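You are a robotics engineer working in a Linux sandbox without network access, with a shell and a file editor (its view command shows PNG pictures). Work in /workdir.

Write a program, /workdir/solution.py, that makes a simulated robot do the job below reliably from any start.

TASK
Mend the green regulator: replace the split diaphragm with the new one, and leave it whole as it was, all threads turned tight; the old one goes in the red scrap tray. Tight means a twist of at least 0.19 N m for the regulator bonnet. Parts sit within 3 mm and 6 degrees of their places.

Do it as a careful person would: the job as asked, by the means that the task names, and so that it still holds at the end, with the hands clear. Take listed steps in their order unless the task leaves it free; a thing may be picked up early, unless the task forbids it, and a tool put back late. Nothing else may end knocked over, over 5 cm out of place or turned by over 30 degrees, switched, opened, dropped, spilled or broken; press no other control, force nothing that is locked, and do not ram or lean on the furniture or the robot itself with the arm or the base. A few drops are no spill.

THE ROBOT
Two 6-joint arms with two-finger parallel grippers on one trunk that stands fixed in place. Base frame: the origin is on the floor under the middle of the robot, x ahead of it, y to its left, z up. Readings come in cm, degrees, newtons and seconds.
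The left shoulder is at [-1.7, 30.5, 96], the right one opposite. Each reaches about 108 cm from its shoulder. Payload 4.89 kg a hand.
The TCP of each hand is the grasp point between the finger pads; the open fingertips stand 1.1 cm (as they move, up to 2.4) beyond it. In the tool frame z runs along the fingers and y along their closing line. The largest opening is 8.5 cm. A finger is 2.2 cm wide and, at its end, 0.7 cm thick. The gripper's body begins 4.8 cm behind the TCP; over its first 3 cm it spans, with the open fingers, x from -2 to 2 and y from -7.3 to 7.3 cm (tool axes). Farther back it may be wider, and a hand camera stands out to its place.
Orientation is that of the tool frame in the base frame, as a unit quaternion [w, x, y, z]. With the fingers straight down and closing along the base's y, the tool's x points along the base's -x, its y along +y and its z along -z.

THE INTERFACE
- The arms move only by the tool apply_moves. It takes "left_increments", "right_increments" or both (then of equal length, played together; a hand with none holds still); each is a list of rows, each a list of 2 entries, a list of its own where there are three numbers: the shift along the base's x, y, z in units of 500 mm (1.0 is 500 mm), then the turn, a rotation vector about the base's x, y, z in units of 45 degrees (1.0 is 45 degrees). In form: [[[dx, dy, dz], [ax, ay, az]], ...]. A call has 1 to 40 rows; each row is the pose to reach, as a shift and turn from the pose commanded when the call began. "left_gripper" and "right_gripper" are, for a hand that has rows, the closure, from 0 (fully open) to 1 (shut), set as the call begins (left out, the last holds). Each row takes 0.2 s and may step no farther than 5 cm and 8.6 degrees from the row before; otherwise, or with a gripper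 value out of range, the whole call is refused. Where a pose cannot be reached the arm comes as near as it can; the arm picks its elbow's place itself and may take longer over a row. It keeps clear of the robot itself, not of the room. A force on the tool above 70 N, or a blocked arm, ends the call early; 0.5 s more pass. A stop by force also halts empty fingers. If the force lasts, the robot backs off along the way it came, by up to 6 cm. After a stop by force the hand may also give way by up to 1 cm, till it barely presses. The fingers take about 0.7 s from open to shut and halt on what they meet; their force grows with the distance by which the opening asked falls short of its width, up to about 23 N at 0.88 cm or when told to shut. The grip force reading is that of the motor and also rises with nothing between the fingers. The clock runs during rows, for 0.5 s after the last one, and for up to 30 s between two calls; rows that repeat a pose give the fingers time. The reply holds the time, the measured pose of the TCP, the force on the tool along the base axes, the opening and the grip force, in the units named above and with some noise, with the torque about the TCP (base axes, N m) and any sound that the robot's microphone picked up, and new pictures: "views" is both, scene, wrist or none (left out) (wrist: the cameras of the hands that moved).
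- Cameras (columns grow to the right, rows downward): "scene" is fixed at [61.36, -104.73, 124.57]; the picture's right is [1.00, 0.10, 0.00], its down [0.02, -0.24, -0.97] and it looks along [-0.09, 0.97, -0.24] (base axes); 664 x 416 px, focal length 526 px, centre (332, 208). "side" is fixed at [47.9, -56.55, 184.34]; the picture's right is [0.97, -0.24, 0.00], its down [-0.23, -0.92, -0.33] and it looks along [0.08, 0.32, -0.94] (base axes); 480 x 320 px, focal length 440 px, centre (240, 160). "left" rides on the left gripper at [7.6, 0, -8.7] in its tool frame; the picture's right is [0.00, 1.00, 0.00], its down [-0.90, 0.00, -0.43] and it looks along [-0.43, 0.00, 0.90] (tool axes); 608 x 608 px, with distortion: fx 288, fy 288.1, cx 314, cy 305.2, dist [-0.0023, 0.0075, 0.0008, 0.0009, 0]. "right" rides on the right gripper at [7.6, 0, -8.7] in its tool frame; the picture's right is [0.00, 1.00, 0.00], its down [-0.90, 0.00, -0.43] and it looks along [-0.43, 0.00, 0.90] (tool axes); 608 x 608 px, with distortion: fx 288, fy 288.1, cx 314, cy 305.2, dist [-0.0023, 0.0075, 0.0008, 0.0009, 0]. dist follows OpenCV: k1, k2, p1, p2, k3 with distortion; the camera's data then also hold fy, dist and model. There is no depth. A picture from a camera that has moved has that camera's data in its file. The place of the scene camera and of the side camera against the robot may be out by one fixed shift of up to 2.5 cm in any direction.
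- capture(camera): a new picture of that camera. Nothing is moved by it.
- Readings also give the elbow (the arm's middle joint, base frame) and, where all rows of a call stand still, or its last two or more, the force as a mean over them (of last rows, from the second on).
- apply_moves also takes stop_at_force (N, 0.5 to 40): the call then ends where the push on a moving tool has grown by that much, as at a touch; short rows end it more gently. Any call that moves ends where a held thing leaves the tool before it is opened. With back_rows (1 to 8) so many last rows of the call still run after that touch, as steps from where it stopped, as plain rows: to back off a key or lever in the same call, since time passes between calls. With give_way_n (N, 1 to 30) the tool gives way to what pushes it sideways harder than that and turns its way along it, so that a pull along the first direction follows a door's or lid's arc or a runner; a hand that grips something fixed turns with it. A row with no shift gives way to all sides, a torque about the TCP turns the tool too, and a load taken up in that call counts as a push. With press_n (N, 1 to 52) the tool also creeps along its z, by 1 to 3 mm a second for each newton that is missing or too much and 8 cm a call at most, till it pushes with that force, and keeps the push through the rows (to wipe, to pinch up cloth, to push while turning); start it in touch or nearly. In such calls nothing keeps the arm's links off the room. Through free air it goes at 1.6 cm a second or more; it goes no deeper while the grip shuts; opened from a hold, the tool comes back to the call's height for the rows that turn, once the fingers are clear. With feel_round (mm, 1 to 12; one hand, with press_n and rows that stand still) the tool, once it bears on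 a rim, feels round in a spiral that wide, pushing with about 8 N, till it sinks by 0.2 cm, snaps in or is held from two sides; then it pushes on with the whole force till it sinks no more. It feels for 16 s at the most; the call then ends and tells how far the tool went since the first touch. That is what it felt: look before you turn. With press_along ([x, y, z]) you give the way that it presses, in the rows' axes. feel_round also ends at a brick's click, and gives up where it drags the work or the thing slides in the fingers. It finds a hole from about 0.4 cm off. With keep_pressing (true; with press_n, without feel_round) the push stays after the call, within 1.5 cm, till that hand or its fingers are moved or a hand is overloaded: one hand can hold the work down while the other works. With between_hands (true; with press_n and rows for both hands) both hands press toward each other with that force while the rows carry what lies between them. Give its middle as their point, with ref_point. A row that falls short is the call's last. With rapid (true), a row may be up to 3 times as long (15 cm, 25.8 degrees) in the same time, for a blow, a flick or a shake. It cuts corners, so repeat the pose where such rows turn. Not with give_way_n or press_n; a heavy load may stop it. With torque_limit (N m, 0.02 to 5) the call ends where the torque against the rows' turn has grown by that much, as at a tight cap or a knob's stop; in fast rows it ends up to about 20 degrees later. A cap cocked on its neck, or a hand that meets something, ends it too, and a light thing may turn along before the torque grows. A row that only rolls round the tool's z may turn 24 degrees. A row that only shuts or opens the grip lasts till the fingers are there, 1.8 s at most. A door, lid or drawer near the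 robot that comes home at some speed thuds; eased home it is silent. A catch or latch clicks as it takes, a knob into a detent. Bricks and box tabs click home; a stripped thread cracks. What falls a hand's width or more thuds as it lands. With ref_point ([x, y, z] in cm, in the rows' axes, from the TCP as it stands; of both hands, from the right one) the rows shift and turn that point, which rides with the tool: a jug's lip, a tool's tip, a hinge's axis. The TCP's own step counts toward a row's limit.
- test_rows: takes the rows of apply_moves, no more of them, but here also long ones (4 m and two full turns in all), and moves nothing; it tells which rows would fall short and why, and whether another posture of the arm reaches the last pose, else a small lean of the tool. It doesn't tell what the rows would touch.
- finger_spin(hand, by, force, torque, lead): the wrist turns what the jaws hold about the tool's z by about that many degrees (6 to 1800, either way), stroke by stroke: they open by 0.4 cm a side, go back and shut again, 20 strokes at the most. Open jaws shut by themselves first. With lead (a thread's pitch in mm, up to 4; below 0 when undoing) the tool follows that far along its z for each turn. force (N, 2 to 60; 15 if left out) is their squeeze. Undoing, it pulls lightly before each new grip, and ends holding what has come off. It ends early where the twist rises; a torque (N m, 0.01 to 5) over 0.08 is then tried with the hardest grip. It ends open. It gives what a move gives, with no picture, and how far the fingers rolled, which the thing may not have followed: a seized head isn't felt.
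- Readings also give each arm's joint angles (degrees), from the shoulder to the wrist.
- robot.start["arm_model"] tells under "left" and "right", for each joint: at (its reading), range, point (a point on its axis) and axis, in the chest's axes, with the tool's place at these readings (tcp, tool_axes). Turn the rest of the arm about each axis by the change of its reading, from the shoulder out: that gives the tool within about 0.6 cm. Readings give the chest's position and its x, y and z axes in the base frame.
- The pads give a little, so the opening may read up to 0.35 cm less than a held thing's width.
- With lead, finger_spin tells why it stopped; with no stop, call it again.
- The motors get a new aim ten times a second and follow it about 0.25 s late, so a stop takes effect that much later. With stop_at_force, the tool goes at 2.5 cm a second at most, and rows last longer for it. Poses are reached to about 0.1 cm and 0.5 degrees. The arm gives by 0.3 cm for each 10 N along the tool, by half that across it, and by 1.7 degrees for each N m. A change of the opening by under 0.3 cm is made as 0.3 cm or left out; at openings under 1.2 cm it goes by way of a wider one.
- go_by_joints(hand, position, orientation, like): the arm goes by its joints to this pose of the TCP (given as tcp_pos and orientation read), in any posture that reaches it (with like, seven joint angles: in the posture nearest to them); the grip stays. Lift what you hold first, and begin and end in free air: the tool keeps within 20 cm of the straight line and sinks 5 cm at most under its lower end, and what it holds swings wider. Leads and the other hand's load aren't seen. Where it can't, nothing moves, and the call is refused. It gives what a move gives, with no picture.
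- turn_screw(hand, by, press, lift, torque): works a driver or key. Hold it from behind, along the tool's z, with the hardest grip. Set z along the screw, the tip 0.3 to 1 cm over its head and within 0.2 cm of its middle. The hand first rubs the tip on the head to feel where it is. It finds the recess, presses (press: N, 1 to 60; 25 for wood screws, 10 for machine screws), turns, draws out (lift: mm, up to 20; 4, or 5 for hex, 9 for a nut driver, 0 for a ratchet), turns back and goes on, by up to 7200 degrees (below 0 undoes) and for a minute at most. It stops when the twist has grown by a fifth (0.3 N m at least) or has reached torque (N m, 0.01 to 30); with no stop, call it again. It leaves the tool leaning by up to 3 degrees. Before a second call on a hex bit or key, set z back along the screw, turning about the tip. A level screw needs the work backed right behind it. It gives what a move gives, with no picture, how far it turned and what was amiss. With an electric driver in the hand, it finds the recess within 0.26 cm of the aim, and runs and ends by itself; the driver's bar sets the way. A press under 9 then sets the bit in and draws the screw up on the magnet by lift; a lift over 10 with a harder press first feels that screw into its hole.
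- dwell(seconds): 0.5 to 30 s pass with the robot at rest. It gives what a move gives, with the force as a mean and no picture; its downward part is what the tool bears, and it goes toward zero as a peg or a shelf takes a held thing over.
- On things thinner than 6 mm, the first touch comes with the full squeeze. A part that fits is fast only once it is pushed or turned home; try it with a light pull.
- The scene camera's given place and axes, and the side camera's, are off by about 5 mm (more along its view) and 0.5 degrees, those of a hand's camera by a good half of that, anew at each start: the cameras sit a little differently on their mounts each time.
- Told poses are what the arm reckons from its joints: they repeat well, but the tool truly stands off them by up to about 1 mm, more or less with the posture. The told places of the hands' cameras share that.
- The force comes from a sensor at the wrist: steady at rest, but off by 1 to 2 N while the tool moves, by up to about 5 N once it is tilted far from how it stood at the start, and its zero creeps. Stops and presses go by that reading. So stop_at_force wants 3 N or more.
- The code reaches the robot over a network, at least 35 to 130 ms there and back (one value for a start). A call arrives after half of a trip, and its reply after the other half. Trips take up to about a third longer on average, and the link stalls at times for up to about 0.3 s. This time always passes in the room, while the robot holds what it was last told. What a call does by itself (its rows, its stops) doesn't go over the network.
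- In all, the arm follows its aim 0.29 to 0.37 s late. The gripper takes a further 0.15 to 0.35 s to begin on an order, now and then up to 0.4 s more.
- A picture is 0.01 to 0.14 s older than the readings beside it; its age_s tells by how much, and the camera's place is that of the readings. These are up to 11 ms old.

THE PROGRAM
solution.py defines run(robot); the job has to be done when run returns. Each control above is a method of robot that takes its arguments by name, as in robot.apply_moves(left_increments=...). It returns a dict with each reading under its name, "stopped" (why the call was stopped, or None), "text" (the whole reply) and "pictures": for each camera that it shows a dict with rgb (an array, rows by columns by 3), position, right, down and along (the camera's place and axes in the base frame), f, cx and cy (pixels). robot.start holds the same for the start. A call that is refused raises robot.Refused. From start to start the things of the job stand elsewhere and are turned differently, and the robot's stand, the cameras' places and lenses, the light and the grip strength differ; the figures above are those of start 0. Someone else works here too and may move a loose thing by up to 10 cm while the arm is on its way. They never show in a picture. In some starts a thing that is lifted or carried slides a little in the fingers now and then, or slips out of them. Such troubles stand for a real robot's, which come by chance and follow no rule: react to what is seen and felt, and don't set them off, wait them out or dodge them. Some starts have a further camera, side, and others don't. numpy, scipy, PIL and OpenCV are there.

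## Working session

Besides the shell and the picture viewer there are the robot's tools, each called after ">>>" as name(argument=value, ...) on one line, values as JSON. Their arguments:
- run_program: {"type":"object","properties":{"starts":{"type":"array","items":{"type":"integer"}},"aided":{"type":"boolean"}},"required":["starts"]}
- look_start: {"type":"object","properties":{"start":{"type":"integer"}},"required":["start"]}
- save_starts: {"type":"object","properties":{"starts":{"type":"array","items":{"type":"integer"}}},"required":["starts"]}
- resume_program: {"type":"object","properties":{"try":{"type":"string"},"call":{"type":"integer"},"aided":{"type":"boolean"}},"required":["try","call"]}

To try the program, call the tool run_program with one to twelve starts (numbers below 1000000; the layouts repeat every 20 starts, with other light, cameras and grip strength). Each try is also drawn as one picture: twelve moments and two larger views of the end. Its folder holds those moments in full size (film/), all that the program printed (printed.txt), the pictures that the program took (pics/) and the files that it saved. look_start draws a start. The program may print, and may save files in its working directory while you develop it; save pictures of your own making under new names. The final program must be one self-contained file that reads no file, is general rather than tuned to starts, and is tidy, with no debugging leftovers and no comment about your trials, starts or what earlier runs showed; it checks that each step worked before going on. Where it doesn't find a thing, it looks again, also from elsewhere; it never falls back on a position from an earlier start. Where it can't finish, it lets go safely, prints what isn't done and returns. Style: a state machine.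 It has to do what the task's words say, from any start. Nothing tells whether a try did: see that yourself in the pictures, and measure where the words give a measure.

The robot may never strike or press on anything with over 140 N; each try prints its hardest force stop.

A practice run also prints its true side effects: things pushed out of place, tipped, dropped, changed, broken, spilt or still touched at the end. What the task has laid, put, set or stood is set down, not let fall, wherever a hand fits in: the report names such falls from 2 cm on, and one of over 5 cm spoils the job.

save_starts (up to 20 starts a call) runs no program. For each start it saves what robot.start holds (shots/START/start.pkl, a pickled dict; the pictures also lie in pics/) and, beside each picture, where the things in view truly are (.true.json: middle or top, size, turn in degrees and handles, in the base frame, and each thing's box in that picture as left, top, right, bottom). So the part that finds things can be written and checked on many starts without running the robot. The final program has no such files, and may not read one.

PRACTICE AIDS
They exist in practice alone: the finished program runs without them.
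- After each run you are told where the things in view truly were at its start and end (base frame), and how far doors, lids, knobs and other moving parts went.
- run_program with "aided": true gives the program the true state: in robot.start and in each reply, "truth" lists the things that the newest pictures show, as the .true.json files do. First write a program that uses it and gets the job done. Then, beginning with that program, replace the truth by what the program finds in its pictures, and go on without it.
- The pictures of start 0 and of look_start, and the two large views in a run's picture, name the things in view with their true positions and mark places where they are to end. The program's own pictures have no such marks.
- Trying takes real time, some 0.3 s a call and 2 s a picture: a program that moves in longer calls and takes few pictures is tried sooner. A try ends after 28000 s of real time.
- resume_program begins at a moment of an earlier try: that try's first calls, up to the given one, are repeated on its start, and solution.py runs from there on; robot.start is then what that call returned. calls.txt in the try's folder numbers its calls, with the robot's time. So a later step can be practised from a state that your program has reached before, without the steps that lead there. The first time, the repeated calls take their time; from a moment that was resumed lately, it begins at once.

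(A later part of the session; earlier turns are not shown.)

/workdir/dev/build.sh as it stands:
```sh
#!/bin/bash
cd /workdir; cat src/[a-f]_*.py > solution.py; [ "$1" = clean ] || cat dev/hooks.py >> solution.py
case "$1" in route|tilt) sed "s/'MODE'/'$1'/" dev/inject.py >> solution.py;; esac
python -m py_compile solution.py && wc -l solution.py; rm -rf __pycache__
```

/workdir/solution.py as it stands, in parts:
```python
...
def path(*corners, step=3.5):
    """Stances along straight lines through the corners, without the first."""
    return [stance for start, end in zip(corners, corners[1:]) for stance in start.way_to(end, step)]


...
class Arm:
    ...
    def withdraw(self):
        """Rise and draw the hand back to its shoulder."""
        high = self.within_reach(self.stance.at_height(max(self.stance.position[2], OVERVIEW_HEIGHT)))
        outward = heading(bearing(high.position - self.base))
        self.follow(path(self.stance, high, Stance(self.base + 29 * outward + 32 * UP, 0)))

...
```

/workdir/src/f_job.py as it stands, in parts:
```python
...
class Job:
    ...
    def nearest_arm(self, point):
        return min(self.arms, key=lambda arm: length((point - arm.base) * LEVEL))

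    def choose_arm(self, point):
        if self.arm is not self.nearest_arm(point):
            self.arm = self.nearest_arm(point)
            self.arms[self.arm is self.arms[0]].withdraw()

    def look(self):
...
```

```bash
cd /workdir; grep -l -i -E "crack|strip" runs/02[1-8]_*/log.txt; python - <<'E'
import sys; sys.path.insert(0,'/tmp'); from sub import sub
sub('f_job.py', """        if self.arm is not self.nearest_arm(point):
            self.arm = self.nearest_arm(point)
            self.arms[self.arm is self.arms[0]].withdraw()
""", """        \"\"\"Work with the arm that is nearer to this point, and draw the other one back.\"\"\"
        if self.arm is not self.nearest_arm(point):
            self.arm = self.nearest_arm(point)
            next(arm for arm in self.arms if arm is not self.arm).withdraw()
""")
E
dev/build.sh clean; diff /tmp/solution_022.py solution.py; tail -5 solution.py; grep -n "#" solution.py | grep -v -- "----" | sed 's/.*# //' | cut -c1-130 | head -70
```

```text
1742 solution.py
1668a1669
>         """Work with the arm that is nearer to this point, and draw the other one back."""
1671c1672
<             self.arms[self.arm is self.arms[0]].withdraw()
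---
>             next(arm for arm in self.arms if arm is not self.arm).withdraw()
        return State.CHOOSE


def run(robot):
    Job(robot).run()
how far the fingertips go beyond that height
its place in the stack, from below
convex pieces from the foot up: (colour, ((radius, height), ...))
height of its foot over the bench when it is in its place
the same, where it begins to enter that place
where it is gripped; the second is for when it lies upside down
the tilts at which it can lie when it has fallen over
Spans the whole regulator above its stand, from the point of the bench under its axis.
the bonnet has begun to bear
well over the 0.19 that the job asks for
the bonnet is right home
in the tool's frame
the hands pass over all that is on the bench at this height
Bounds on log(red / green), log(blue / green) and log brightness, the bench being grey of brightness 1.
its colour alone doesn't tell it from the tray
on the outline
outward, in the picture
the stretch of the outline that each stands for, in pixels
of the edge found, in pixels along the normal
from 0 to 1: how sharp that edge is and how right the colour inside it
share of the outline that nothing hides
share of the outline in sight that the pictures bear out
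length of the outline that they bear out, less an allowance for the rest
blur makes a part look a little larger or smaller
for each cell of the grid, how far it lies within the bench top
middle at bench level and axes
The middle of the leaflet's foot, its axes and half its width; till it is seen, as near as it can be.
a diaphragm may dip into the open body
the wall behind the leaflet
how far the hand is rolled either way
in one call, which keeps it under half a turn
of what the fingers hold
of the part between the fingers
how much wider the fingers open
the part will twist as they shut
of the hand, from looking towards the back
(cost, play)
(cost, share of the full depth that the fingers go down, how far they stand off the part's middle)
towards the front: before the hand rises, and half-way
clears any of the loose parts
how often a state may come round for one part
how far a held part is raised beyond what it has to clear
where to look when nothing shows
a spiral round the seat
the views in which the regulator was first found
its pose in them
the part that is being worked on
the state that follows its lift
its pose in the tool's frame while it is gripped
parts that are not where they were last seen
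for each part, of the grasps that came to nothing
times that the held part has not gone into its seat
also a refused call: whatever it is, the hand must be made safe
a fallen part has a rougher outline
how it lies in the fingers isn't known, so it is only set down in the open as it is
```

>>> run_program(starts=[500000,510001,520002,530003,540004,550005,560006,570007,580008,590009])

```text
start 500000: the program ran to its end; ended at 591 s after 316 calls; force stops 0; side effects: none; picture: runs/029_start500000/film.png
truly, at the start (base frame, cm): new diaphragm middle [48.9, -16.0, 91.2], turned -149.0 degrees; regulator bonnet middle [63.5, -21.4, 101.5], turned -45.0 degrees; red scrap tray top [74.0, -37.9, 90.4], turned -66.0 degrees; regulator leaflet middle [74.8, -9.0, 103.3], turned -45.0 degrees
truly, at the end (base frame, cm): new diaphragm middle [63.5, -21.4, 100.0], turned -149.0 degrees; regulator bonnet middle [63.5, -21.4, 101.5], turned -37.0 degrees; split diaphragm middle [73.9, -38.1, 91.6], turned -45.0 degrees; red scrap tray top [74.0, -37.9, 90.4], turned -66.0 degrees
Done: the regulator is whole on its new diaphragm, its bonnet tight, the old diaphragm in the tray.

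start 510001: the program ran to its end; ended at 569 s after 312 calls; force stops 0; side effects: none; picture: runs/029_start510001/film.png
truly, at the start (base frame, cm): new diaphragm middle [64.5, 37.9, 91.2], turned 24.0 degrees; regulator bonnet middle [74.1, 31.7, 101.5], turned -45.0 degrees; red scrap tray top [90.8, 13.0, 90.4], turned -30.0 degrees
truly, at the end (base frame, cm): new diaphragm middle [74.1, 31.7, 100.0], turned 8.0 degrees; regulator bonnet middle [74.1, 31.7, 101.5], turned -32.0 degrees; split diaphragm middle [89.6, 13.5, 91.6], turned -45.0 degrees; red scrap tray top [90.8, 13.0, 90.4], turned -30.0 degrees
Done: the regulator is whole on its new diaphragm, its bonnet tight, the old diaphragm in the tray.

start 520002: the program ran to its end; ended at 615 s after 322 calls; force stops 0; side effects: none; picture: runs/029_start520002/film.png
truly, at the start (base frame, cm): new diaphragm middle [45.5, -1.9, 91.2], turned 158.0 degrees; regulator bonnet middle [67.0, -17.8, 101.5], turned -45.0 degrees; red scrap tray top [82.4, -40.6, 90.4], turned -50.0 degrees
truly, at the end (base frame, cm): new diaphragm middle [67.0, -17.8, 100.0], turned 158.0 degrees; regulator bonnet middle [67.0, -17.8, 101.5], turned -41.0 degrees; split diaphragm middle [82.5, -40.7, 91.6], turned -45.0 degrees; red scrap tray top [82.4, -40.6, 90.4], turned -50.0 degrees
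Done: the regulator is whole on its new diaphragm, its bonnet tight, the old diaphragm in the tray.

start 530003: the program ran to its end; ended at 620 s after 326 calls; force stops 0; side effects: none; picture: runs/029_start530003/film.png
truly, at the start (base frame, cm): new diaphragm middle [56.2, -10.5, 91.2], turned -23.0 degrees; regulator bonnet middle [67.0, -17.8, 101.5], turned -45.0 degrees; red scrap tray top [80.1, -37.0, 90.4], turned -49.0 degrees
truly, at the end (base frame, cm): new diaphragm middle [67.1, -17.8, 100.0], turned -26.0 degrees; regulator bonnet middle [67.0, -17.8, 101.5], turned -36.0 degrees; split diaphragm middle [80.0, -37.2, 91.6], turned -45.0 degrees; red scrap tray top [80.1, -37.0, 90.4], turned -49.0 degrees
Done: the regulator is whole on its new diaphragm, its bonnet tight, the old diaphragm in the tray.

start 540004: the program ran to its end; ended at 597 s after 316 calls; force stops 0; side effects: none; picture: runs/029_start540004/film.png
truly, at the start (base frame, cm): new diaphragm middle [55.5, -23.3, 91.2], turned -41.0 degrees; regulator bonnet middle [67.0, -24.9, 101.5], turned -45.0 degrees; red scrap tray top [72.9, -39.9, 90.4], turned -50.0 degrees
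truly, at the end (base frame, cm): new diaphragm middle [67.0, -24.9, 100.0], turned -40.0 degrees; regulator bonnet middle [67.0, -24.9, 101.5], turned -33.0 degrees; split diaphragm middle [72.7, -40.2, 91.6], turned -45.0 degrees; red scrap tray top [72.9, -39.9, 90.4], turned -50.0 degrees
Done: the regulator is whole on its new diaphragm, its bonnet tight, the old diaphragm in the tray.

start 550005: the program ran to its end; ended at 575 s after 331 calls; force stops 0; side effects: none; picture: runs/029_start550005/film.png
truly, at the start (base frame, cm): new diaphragm middle [79.1, 19.1, 91.2], turned -128.0 degrees; regulator bonnet middle [74.1, 31.7, 101.5], turned -45.0 degrees; red scrap tray top [90.5, 11.6, 90.4], turned -36.0 degrees
truly, at the end (base frame, cm): new diaphragm middle [74.1, 31.7, 100.0], turned -128.0 degrees; regulator bonnet middle [74.1, 31.7, 101.5], turned -33.0 degrees; split diaphragm middle [89.3, 12.1, 91.6], turned -45.0 degrees; red scrap tray top [90.5, 11.6, 90.4], turned -36.0 degrees
Done: the regulator is whole on its new diaphragm, its bonnet tight, the old diaphragm in the tray.

start 560006: the program ran to its end; ended at 650 s after 350 calls; force stops 0; side effects: none; picture: runs/029_start560006/film.png
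truly, at the start (base frame, cm): new diaphragm middle [50.9, -10.3, 91.2], turned -100.0 degrees; regulator bonnet middle [63.5, -21.4, 101.5], turned -45.0 degrees; red scrap tray top [80.6, -37.0, 90.4], turned -41.0 degrees; regulator leaflet middle [70.3, -2.8, 103.3], turned -44.0 degrees
truly, at the end (base frame, cm): new diaphragm middle [63.6, -21.4, 100.0], turned -101.0 degrees; regulator bonnet middle [63.5, -21.4, 101.5], turned -37.0 degrees; split diaphragm middle [80.5, -37.2, 91.6], turned -45.0 degrees; red scrap tray top [80.6, -37.0, 90.4], turned -41.0 degrees
Done: the regulator is whole on its new diaphragm, its bonnet tight, the old diaphragm in the tray.

start 570007: the program ran to its end; ended at 580 s after 329 calls; force stops 0; side effects: none; picture: runs/029_start570007/film.png
truly, at the start (base frame, cm): new diaphragm middle [55.2, -22.4, 91.2], turned 88.0 degrees; regulator bonnet middle [67.0, -24.9, 101.5], turned -45.0 degrees; red scrap tray top [82.9, -45.5, 90.4], turned -20.0 degrees
truly, at the end (base frame, cm): new diaphragm middle [67.0, -24.9, 100.0], turned 88.0 degrees; regulator bonnet middle [67.0, -24.9, 101.5], turned -32.0 degrees; split diaphragm middle [82.8, -45.8, 91.6], turned -45.0 degrees; red scrap tray top [82.9, -45.5, 90.4], turned -20.0 degrees
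Done: the regulator is whole on its new diaphragm, its bonnet tight, the old diaphragm in the tray.

start 580008: the program ran to its end; ended at 652 s after 350 calls; force stops 0; side effects: none; picture: runs/029_start580008/film.png
truly, at the start (base frame, cm): new diaphragm middle [45.5, 5.5, 91.2], turned 37.0 degrees; regulator bonnet middle [67.0, -10.8, 101.5], turned -45.0 degrees; red scrap tray top [90.6, -24.7, 90.4], turned -25.0 degrees; regulator leaflet middle [75.8, 5.5, 103.3], turned -43.0 degrees
truly, at the end (base frame, cm): new diaphragm middle [67.0, -10.8, 100.0], turned 38.0 degrees; regulator bonnet middle [67.0, -10.8, 101.5], turned -60.0 degrees; split diaphragm middle [90.5, -24.6, 91.6], turned -45.0 degrees; red scrap tray top [90.6, -24.7, 90.4], turned -25.0 degrees
Done: the regulator is whole on its new diaphragm, its bonnet tight, the old diaphragm in the tray.

start 590009: the program ran to its end; ended at 659 s after 344 calls; force stops 0; side effects: none; picture: runs/029_start590009/film.png
truly, at the start (base frame, cm): new diaphragm middle [56.2, -23.9, 91.2], turned 179.0 degrees; regulator bonnet middle [70.6, -28.4, 101.5], turned -45.0 degrees; red scrap tray top [76.3, -42.4, 90.4], turned -56.0 degrees
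truly, at the end (base frame, cm): new diaphragm middle [70.6, -28.5, 100.0], turned -135.0 degrees; regulator bonnet middle [70.6, -28.4, 101.5], turned -31.0 degrees; split diaphragm middle [76.3, -42.6, 91.6], turned -45.0 degrees; red scrap tray top [76.3, -42.4, 90.4], turned -56.0 degrees
The bonnet has slid in the fingers.
Done: the regulator is whole on its new diaphragm, its bonnet tight, the old diaphragm in the tray.
```

>>> run_program(starts=[600010,610011,620012,630013,640014,650015,660016,670017,680018,690019])

```text
start 600010: the program ran to its end; ended at 575 s after 321 calls; force stops 0; side effects: none; picture: runs/030_start600010/film.png
truly, at the start (base frame, cm): new diaphragm middle [50.3, 2.3, 91.2], turned 167.0 degrees; regulator bonnet middle [63.5, -14.3, 101.5], turned -45.0 degrees; red scrap tray top [79.1, -33.3, 90.4], turned -38.0 degrees
truly, at the end (base frame, cm): new diaphragm middle [63.5, -14.3, 100.0], turned 168.0 degrees; regulator bonnet middle [63.5, -14.3, 101.5], turned -43.0 degrees; split diaphragm middle [79.0, -33.3, 91.6], turned -45.0 degrees; red scrap tray top [79.1, -33.3, 90.4], turned -38.0 degrees
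Done: the regulator is whole on its new diaphragm, its bonnet tight, the old diaphragm in the tray.

start 610011: the program ran to its end; ended at 572 s after 308 calls; force stops 0; side effects: none; picture: runs/030_start610011/film.png
truly, at the start (base frame, cm): new diaphragm middle [56.3, -26.0, 91.2], turned 6.0 degrees; regulator bonnet middle [67.0, -24.9, 101.5], turned -45.0 degrees; red scrap tray top [81.5, -47.8, 90.4], turned -47.0 degrees
truly, at the end (base frame, cm): new diaphragm middle [67.0, -24.8, 100.0], turned 6.0 degrees; regulator bonnet middle [67.0, -24.9, 101.5], turned -33.0 degrees; split diaphragm middle [81.2, -48.1, 91.6], turned -45.0 degrees; red scrap tray top [81.5, -47.8, 90.4], turned -47.0 degrees
Done: the regulator is whole on its new diaphragm, its bonnet tight, the old diaphragm in the tray.

start 620012: the program ran to its end; ended at 745 s after 389 calls; force stops 0; side effects: none; picture: runs/030_start620012/film.png
truly, at the start (base frame, cm): new diaphragm middle [46.5, -8.7, 91.2], turned -74.0 degrees; regulator bonnet middle [67.0, -17.8, 101.5], turned -45.0 degrees; red scrap tray top [82.4, -34.9, 90.4], turned -42.0 degrees
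truly, at the end (base frame, cm): new diaphragm middle [67.0, -17.9, 100.0], turned -75.0 degrees; regulator bonnet middle [67.0, -17.8, 101.5], turned -39.0 degrees; split diaphragm middle [82.0, -35.1, 91.6], turned -45.0 degrees; red scrap tray top [82.4, -34.9, 90.4], turned -42.0 degrees
The spring button slipped out of the fingers.
Done: the regulator is whole on its new diaphragm, its bonnet tight, the old diaphragm in the tray.

start 630013: the program ran to its end; ended at 611 s after 326 calls; force stops 0; side effects: none; picture: runs/030_start630013/film.png
truly, at the start (base frame, cm): new diaphragm middle [59.7, -10.4, 91.2], turned -126.0 degrees; regulator bonnet middle [67.0, -17.8, 101.5], turned -45.0 degrees; red scrap tray top [73.1, -32.3, 90.4], turned -47.0 degrees; red scrap tray middle [73.1, -32.3, 91.5], turned -47.0 degrees
truly, at the end (base frame, cm): new diaphragm middle [67.1, -17.9, 100.0], turned -81.0 degrees; regulator bonnet middle [67.0, -17.8, 101.5], turned -40.0 degrees; split diaphragm middle [72.7, -32.6, 91.6], turned -45.0 degrees; red scrap tray top [73.1, -32.3, 90.4], turned -47.0 degrees
Done: the regulator is whole on its new diaphragm, its bonnet tight, the old diaphragm in the tray.

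start 640014: the program ran to its end; ended at 609 s after 321 calls; force stops 0; side effects: none; picture: runs/030_start640014/film.png
truly, at the start (base frame, cm): new diaphragm middle [49.5, -10.9, 91.2], turned 68.0 degrees; regulator bonnet middle [67.0, -24.9, 101.5], turned -45.0 degrees; red scrap tray top [73.9, -40.3, 90.4], turned -54.0 degrees
truly, at the end (base frame, cm): new diaphragm middle [67.0, -24.9, 100.0], turned 67.0 degrees; regulator bonnet middle [67.0, -24.9, 101.5], turned -31.0 degrees; split diaphragm middle [73.5, -40.5, 91.6], turned -45.0 degrees; red scrap tray top [73.9, -40.3, 90.4], turned -54.0 degrees
Done: the regulator is whole on its new diaphragm, its bonnet tight, the old diaphragm in the tray.

start 650015: the program ran to its end; ended at 632 s after 339 calls; force stops 0; side effects: none; picture: runs/030_start650015/film.png
truly, at the start (base frame, cm): new diaphragm middle [53.6, -11.4, 91.2], turned 133.0 degrees; regulator bonnet middle [67.0, -17.8, 101.5], turned -45.0 degrees; red scrap tray top [77.1, -29.1, 90.4], turned -50.0 degrees
truly, at the end (base frame, cm): new diaphragm middle [67.1, -17.9, 100.0], turned 132.0 degrees; regulator bonnet middle [67.0, -17.8, 101.5], turned -40.0 degrees; split diaphragm middle [77.2, -29.2, 91.6], turned -51.0 degrees; red scrap tray top [77.1, -29.1, 90.4], turned -50.0 degrees
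Done: the regulator is whole on its new diaphragm, its bonnet tight, the old diaphragm in the tray.

start 660016: the program ran to its end; ended at 640 s after 330 calls; force stops 0; side effects: none; picture: runs/030_start660016/film.png
truly, at the start (base frame, cm): new diaphragm middle [55.5, -7.9, 91.2], turned 110.0 degrees; regulator bonnet middle [67.0, -17.8, 101.5], turned -45.0 degrees; red scrap tray top [84.3, -36.7, 90.4], turned -19.0 degrees
truly, at the end (base frame, cm): new diaphragm middle [67.0, -17.8, 100.0], turned 110.0 degrees; regulator bonnet middle [67.0, -17.8, 101.5], turned -61.0 degrees; split diaphragm middle [84.3, -36.8, 91.6], turned -45.0 degrees; red scrap tray top [84.3, -36.7, 90.4], turned -19.0 degrees
Done: the regulator is whole on its new diaphragm, its bonnet tight, the old diaphragm in the tray.

start 670017: the program ran to its end; ended at 630 s after 329 calls; force stops 0; side effects: none; picture: runs/030_start670017/film.png
truly, at the start (base frame, cm): new diaphragm middle [54.0, -5.7, 91.2], turned 15.0 degrees; regulator bonnet middle [63.5, -14.3, 101.5], turned -45.0 degrees; red scrap tray top [73.2, -31.1, 90.4], turned -41.0 degrees; red scrap tray middle [73.2, -31.1, 91.5], turned -41.0 degrees
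truly, at the end (base frame, cm): new diaphragm middle [63.5, -14.4, 100.0], turned 15.0 degrees; regulator bonnet middle [63.5, -14.3, 101.5], turned -44.0 degrees; split diaphragm middle [73.2, -31.2, 91.6], turned -45.0 degrees; red scrap tray top [73.2, -31.1, 90.4], turned -41.0 degrees
Done: the regulator is whole on its new diaphragm, its bonnet tight, the old diaphragm in the tray.

start 680018: the program ran to its end; ended at 593 s after 327 calls; force stops 0; side effects: none; picture: runs/030_start680018/film.png
truly, at the start (base frame, cm): new diaphragm middle [68.0, 27.3, 91.2], turned -107.0 degrees; regulator bonnet middle [81.2, 24.6, 101.5], turned -45.0 degrees; red scrap tray top [88.4, 8.9, 90.4], turned -51.0 degrees
truly, at the end (base frame, cm): new diaphragm middle [81.2, 24.6, 100.0], turned -107.0 degrees; regulator bonnet middle [81.2, 24.6, 101.5], turned -31.0 degrees; split diaphragm middle [85.9, 9.7, 91.6], turned -45.0 degrees; red scrap tray top [88.4, 8.9, 90.4], turned -51.0 degrees
Done: the regulator is whole on its new diaphragm, its bonnet tight, the old diaphragm in the tray.

start 690019: the program ran to its end; ended at 622 s after 323 calls; force stops 0; side effects: none; picture: runs/030_start690019/film.png
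truly, at the start (base frame, cm): new diaphragm middle [52.5, -6.4, 91.2], turned -83.0 degrees; regulator bonnet middle [67.0, -17.8, 101.5], turned -45.0 degrees; red scrap tray top [81.3, -40.1, 90.4], turned -46.0 degrees
truly, at the end (base frame, cm): new diaphragm middle [67.0, -17.8, 100.0], turned -83.0 degrees; regulator bonnet middle [67.0, -17.8, 101.5], turned -39.0 degrees; split diaphragm middle [80.8, -40.2, 91.6], turned -45.0 degrees; red scrap tray top [81.3, -40.1, 90.4], turned -46.0 degrees
Done: the regulator is whole on its new diaphragm, its bonnet tight, the old diaphragm in the tray.
```

```bash
cd /workdir; python - <<'E'
import glob,os,cv2,numpy as np
ims=[]
for d in sorted(glob.glob('runs/029_*')+glob.glob('runs/030_*')):
    fs=sorted((f for f in glob.glob(d+'/pics/*.png') if not os.path.basename(f).startswith('000_')),key=lambda f:int(os.path.basename(f).split('_')[0]))
    im=cv2.imread(fs[-8])[240:480,194:434].copy()
    cv2.putText(im,d.split('start')[1],(3,14),0,0.5,(0,255,255),1); ims.append(im)
cv2.imwrite('dev/final_stacks.png',np.vstack([np.hstack(ims[i:i+5]) for i in range(0,20,5)]))
E
cmp solution.py runs/030_start690019/solution.py && echo same
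```

```text
same
```

View /workdir/dev/final_stacks.png

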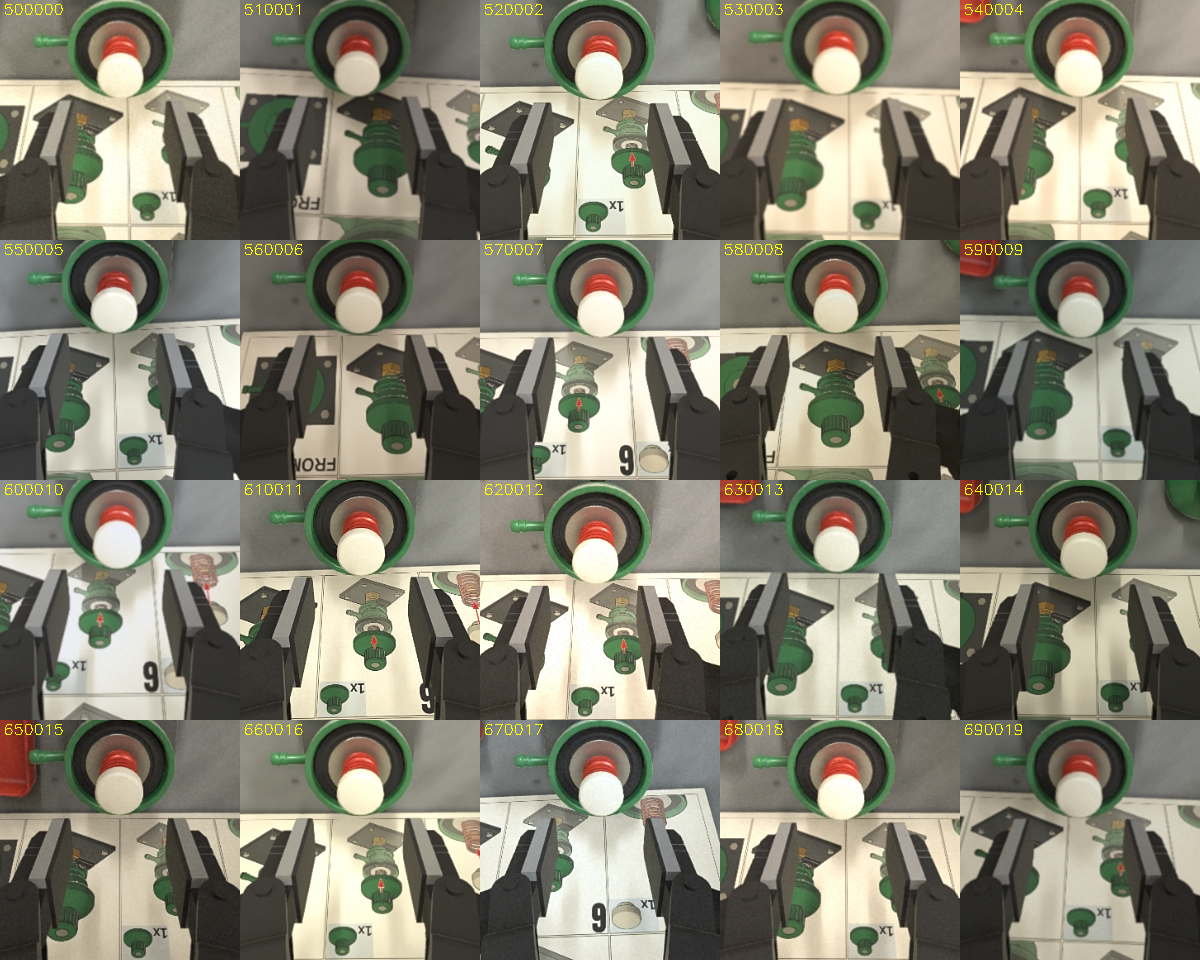

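View /workdir/runs/030_start620012/film.png

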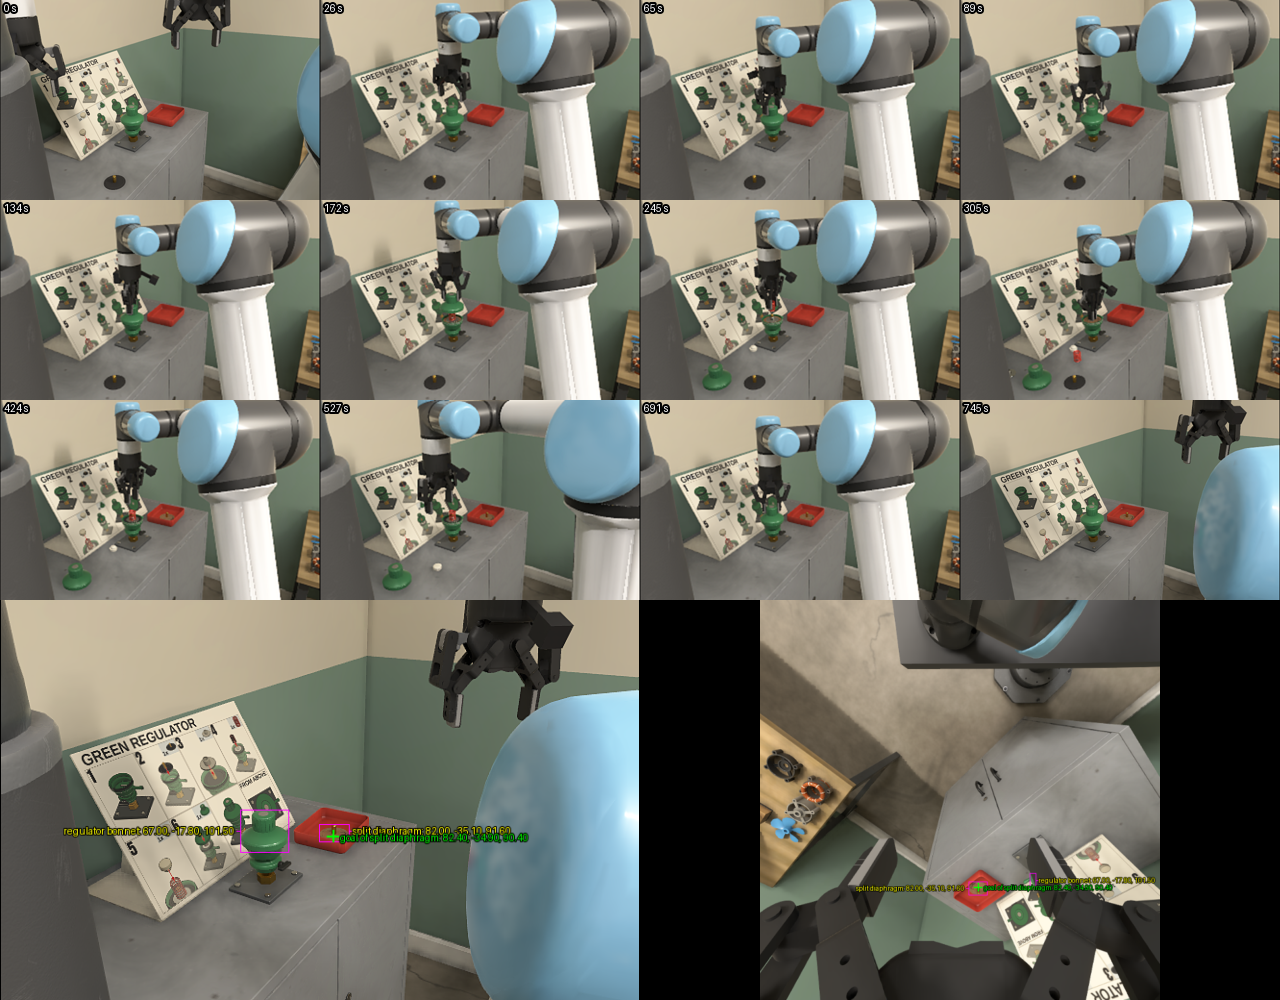

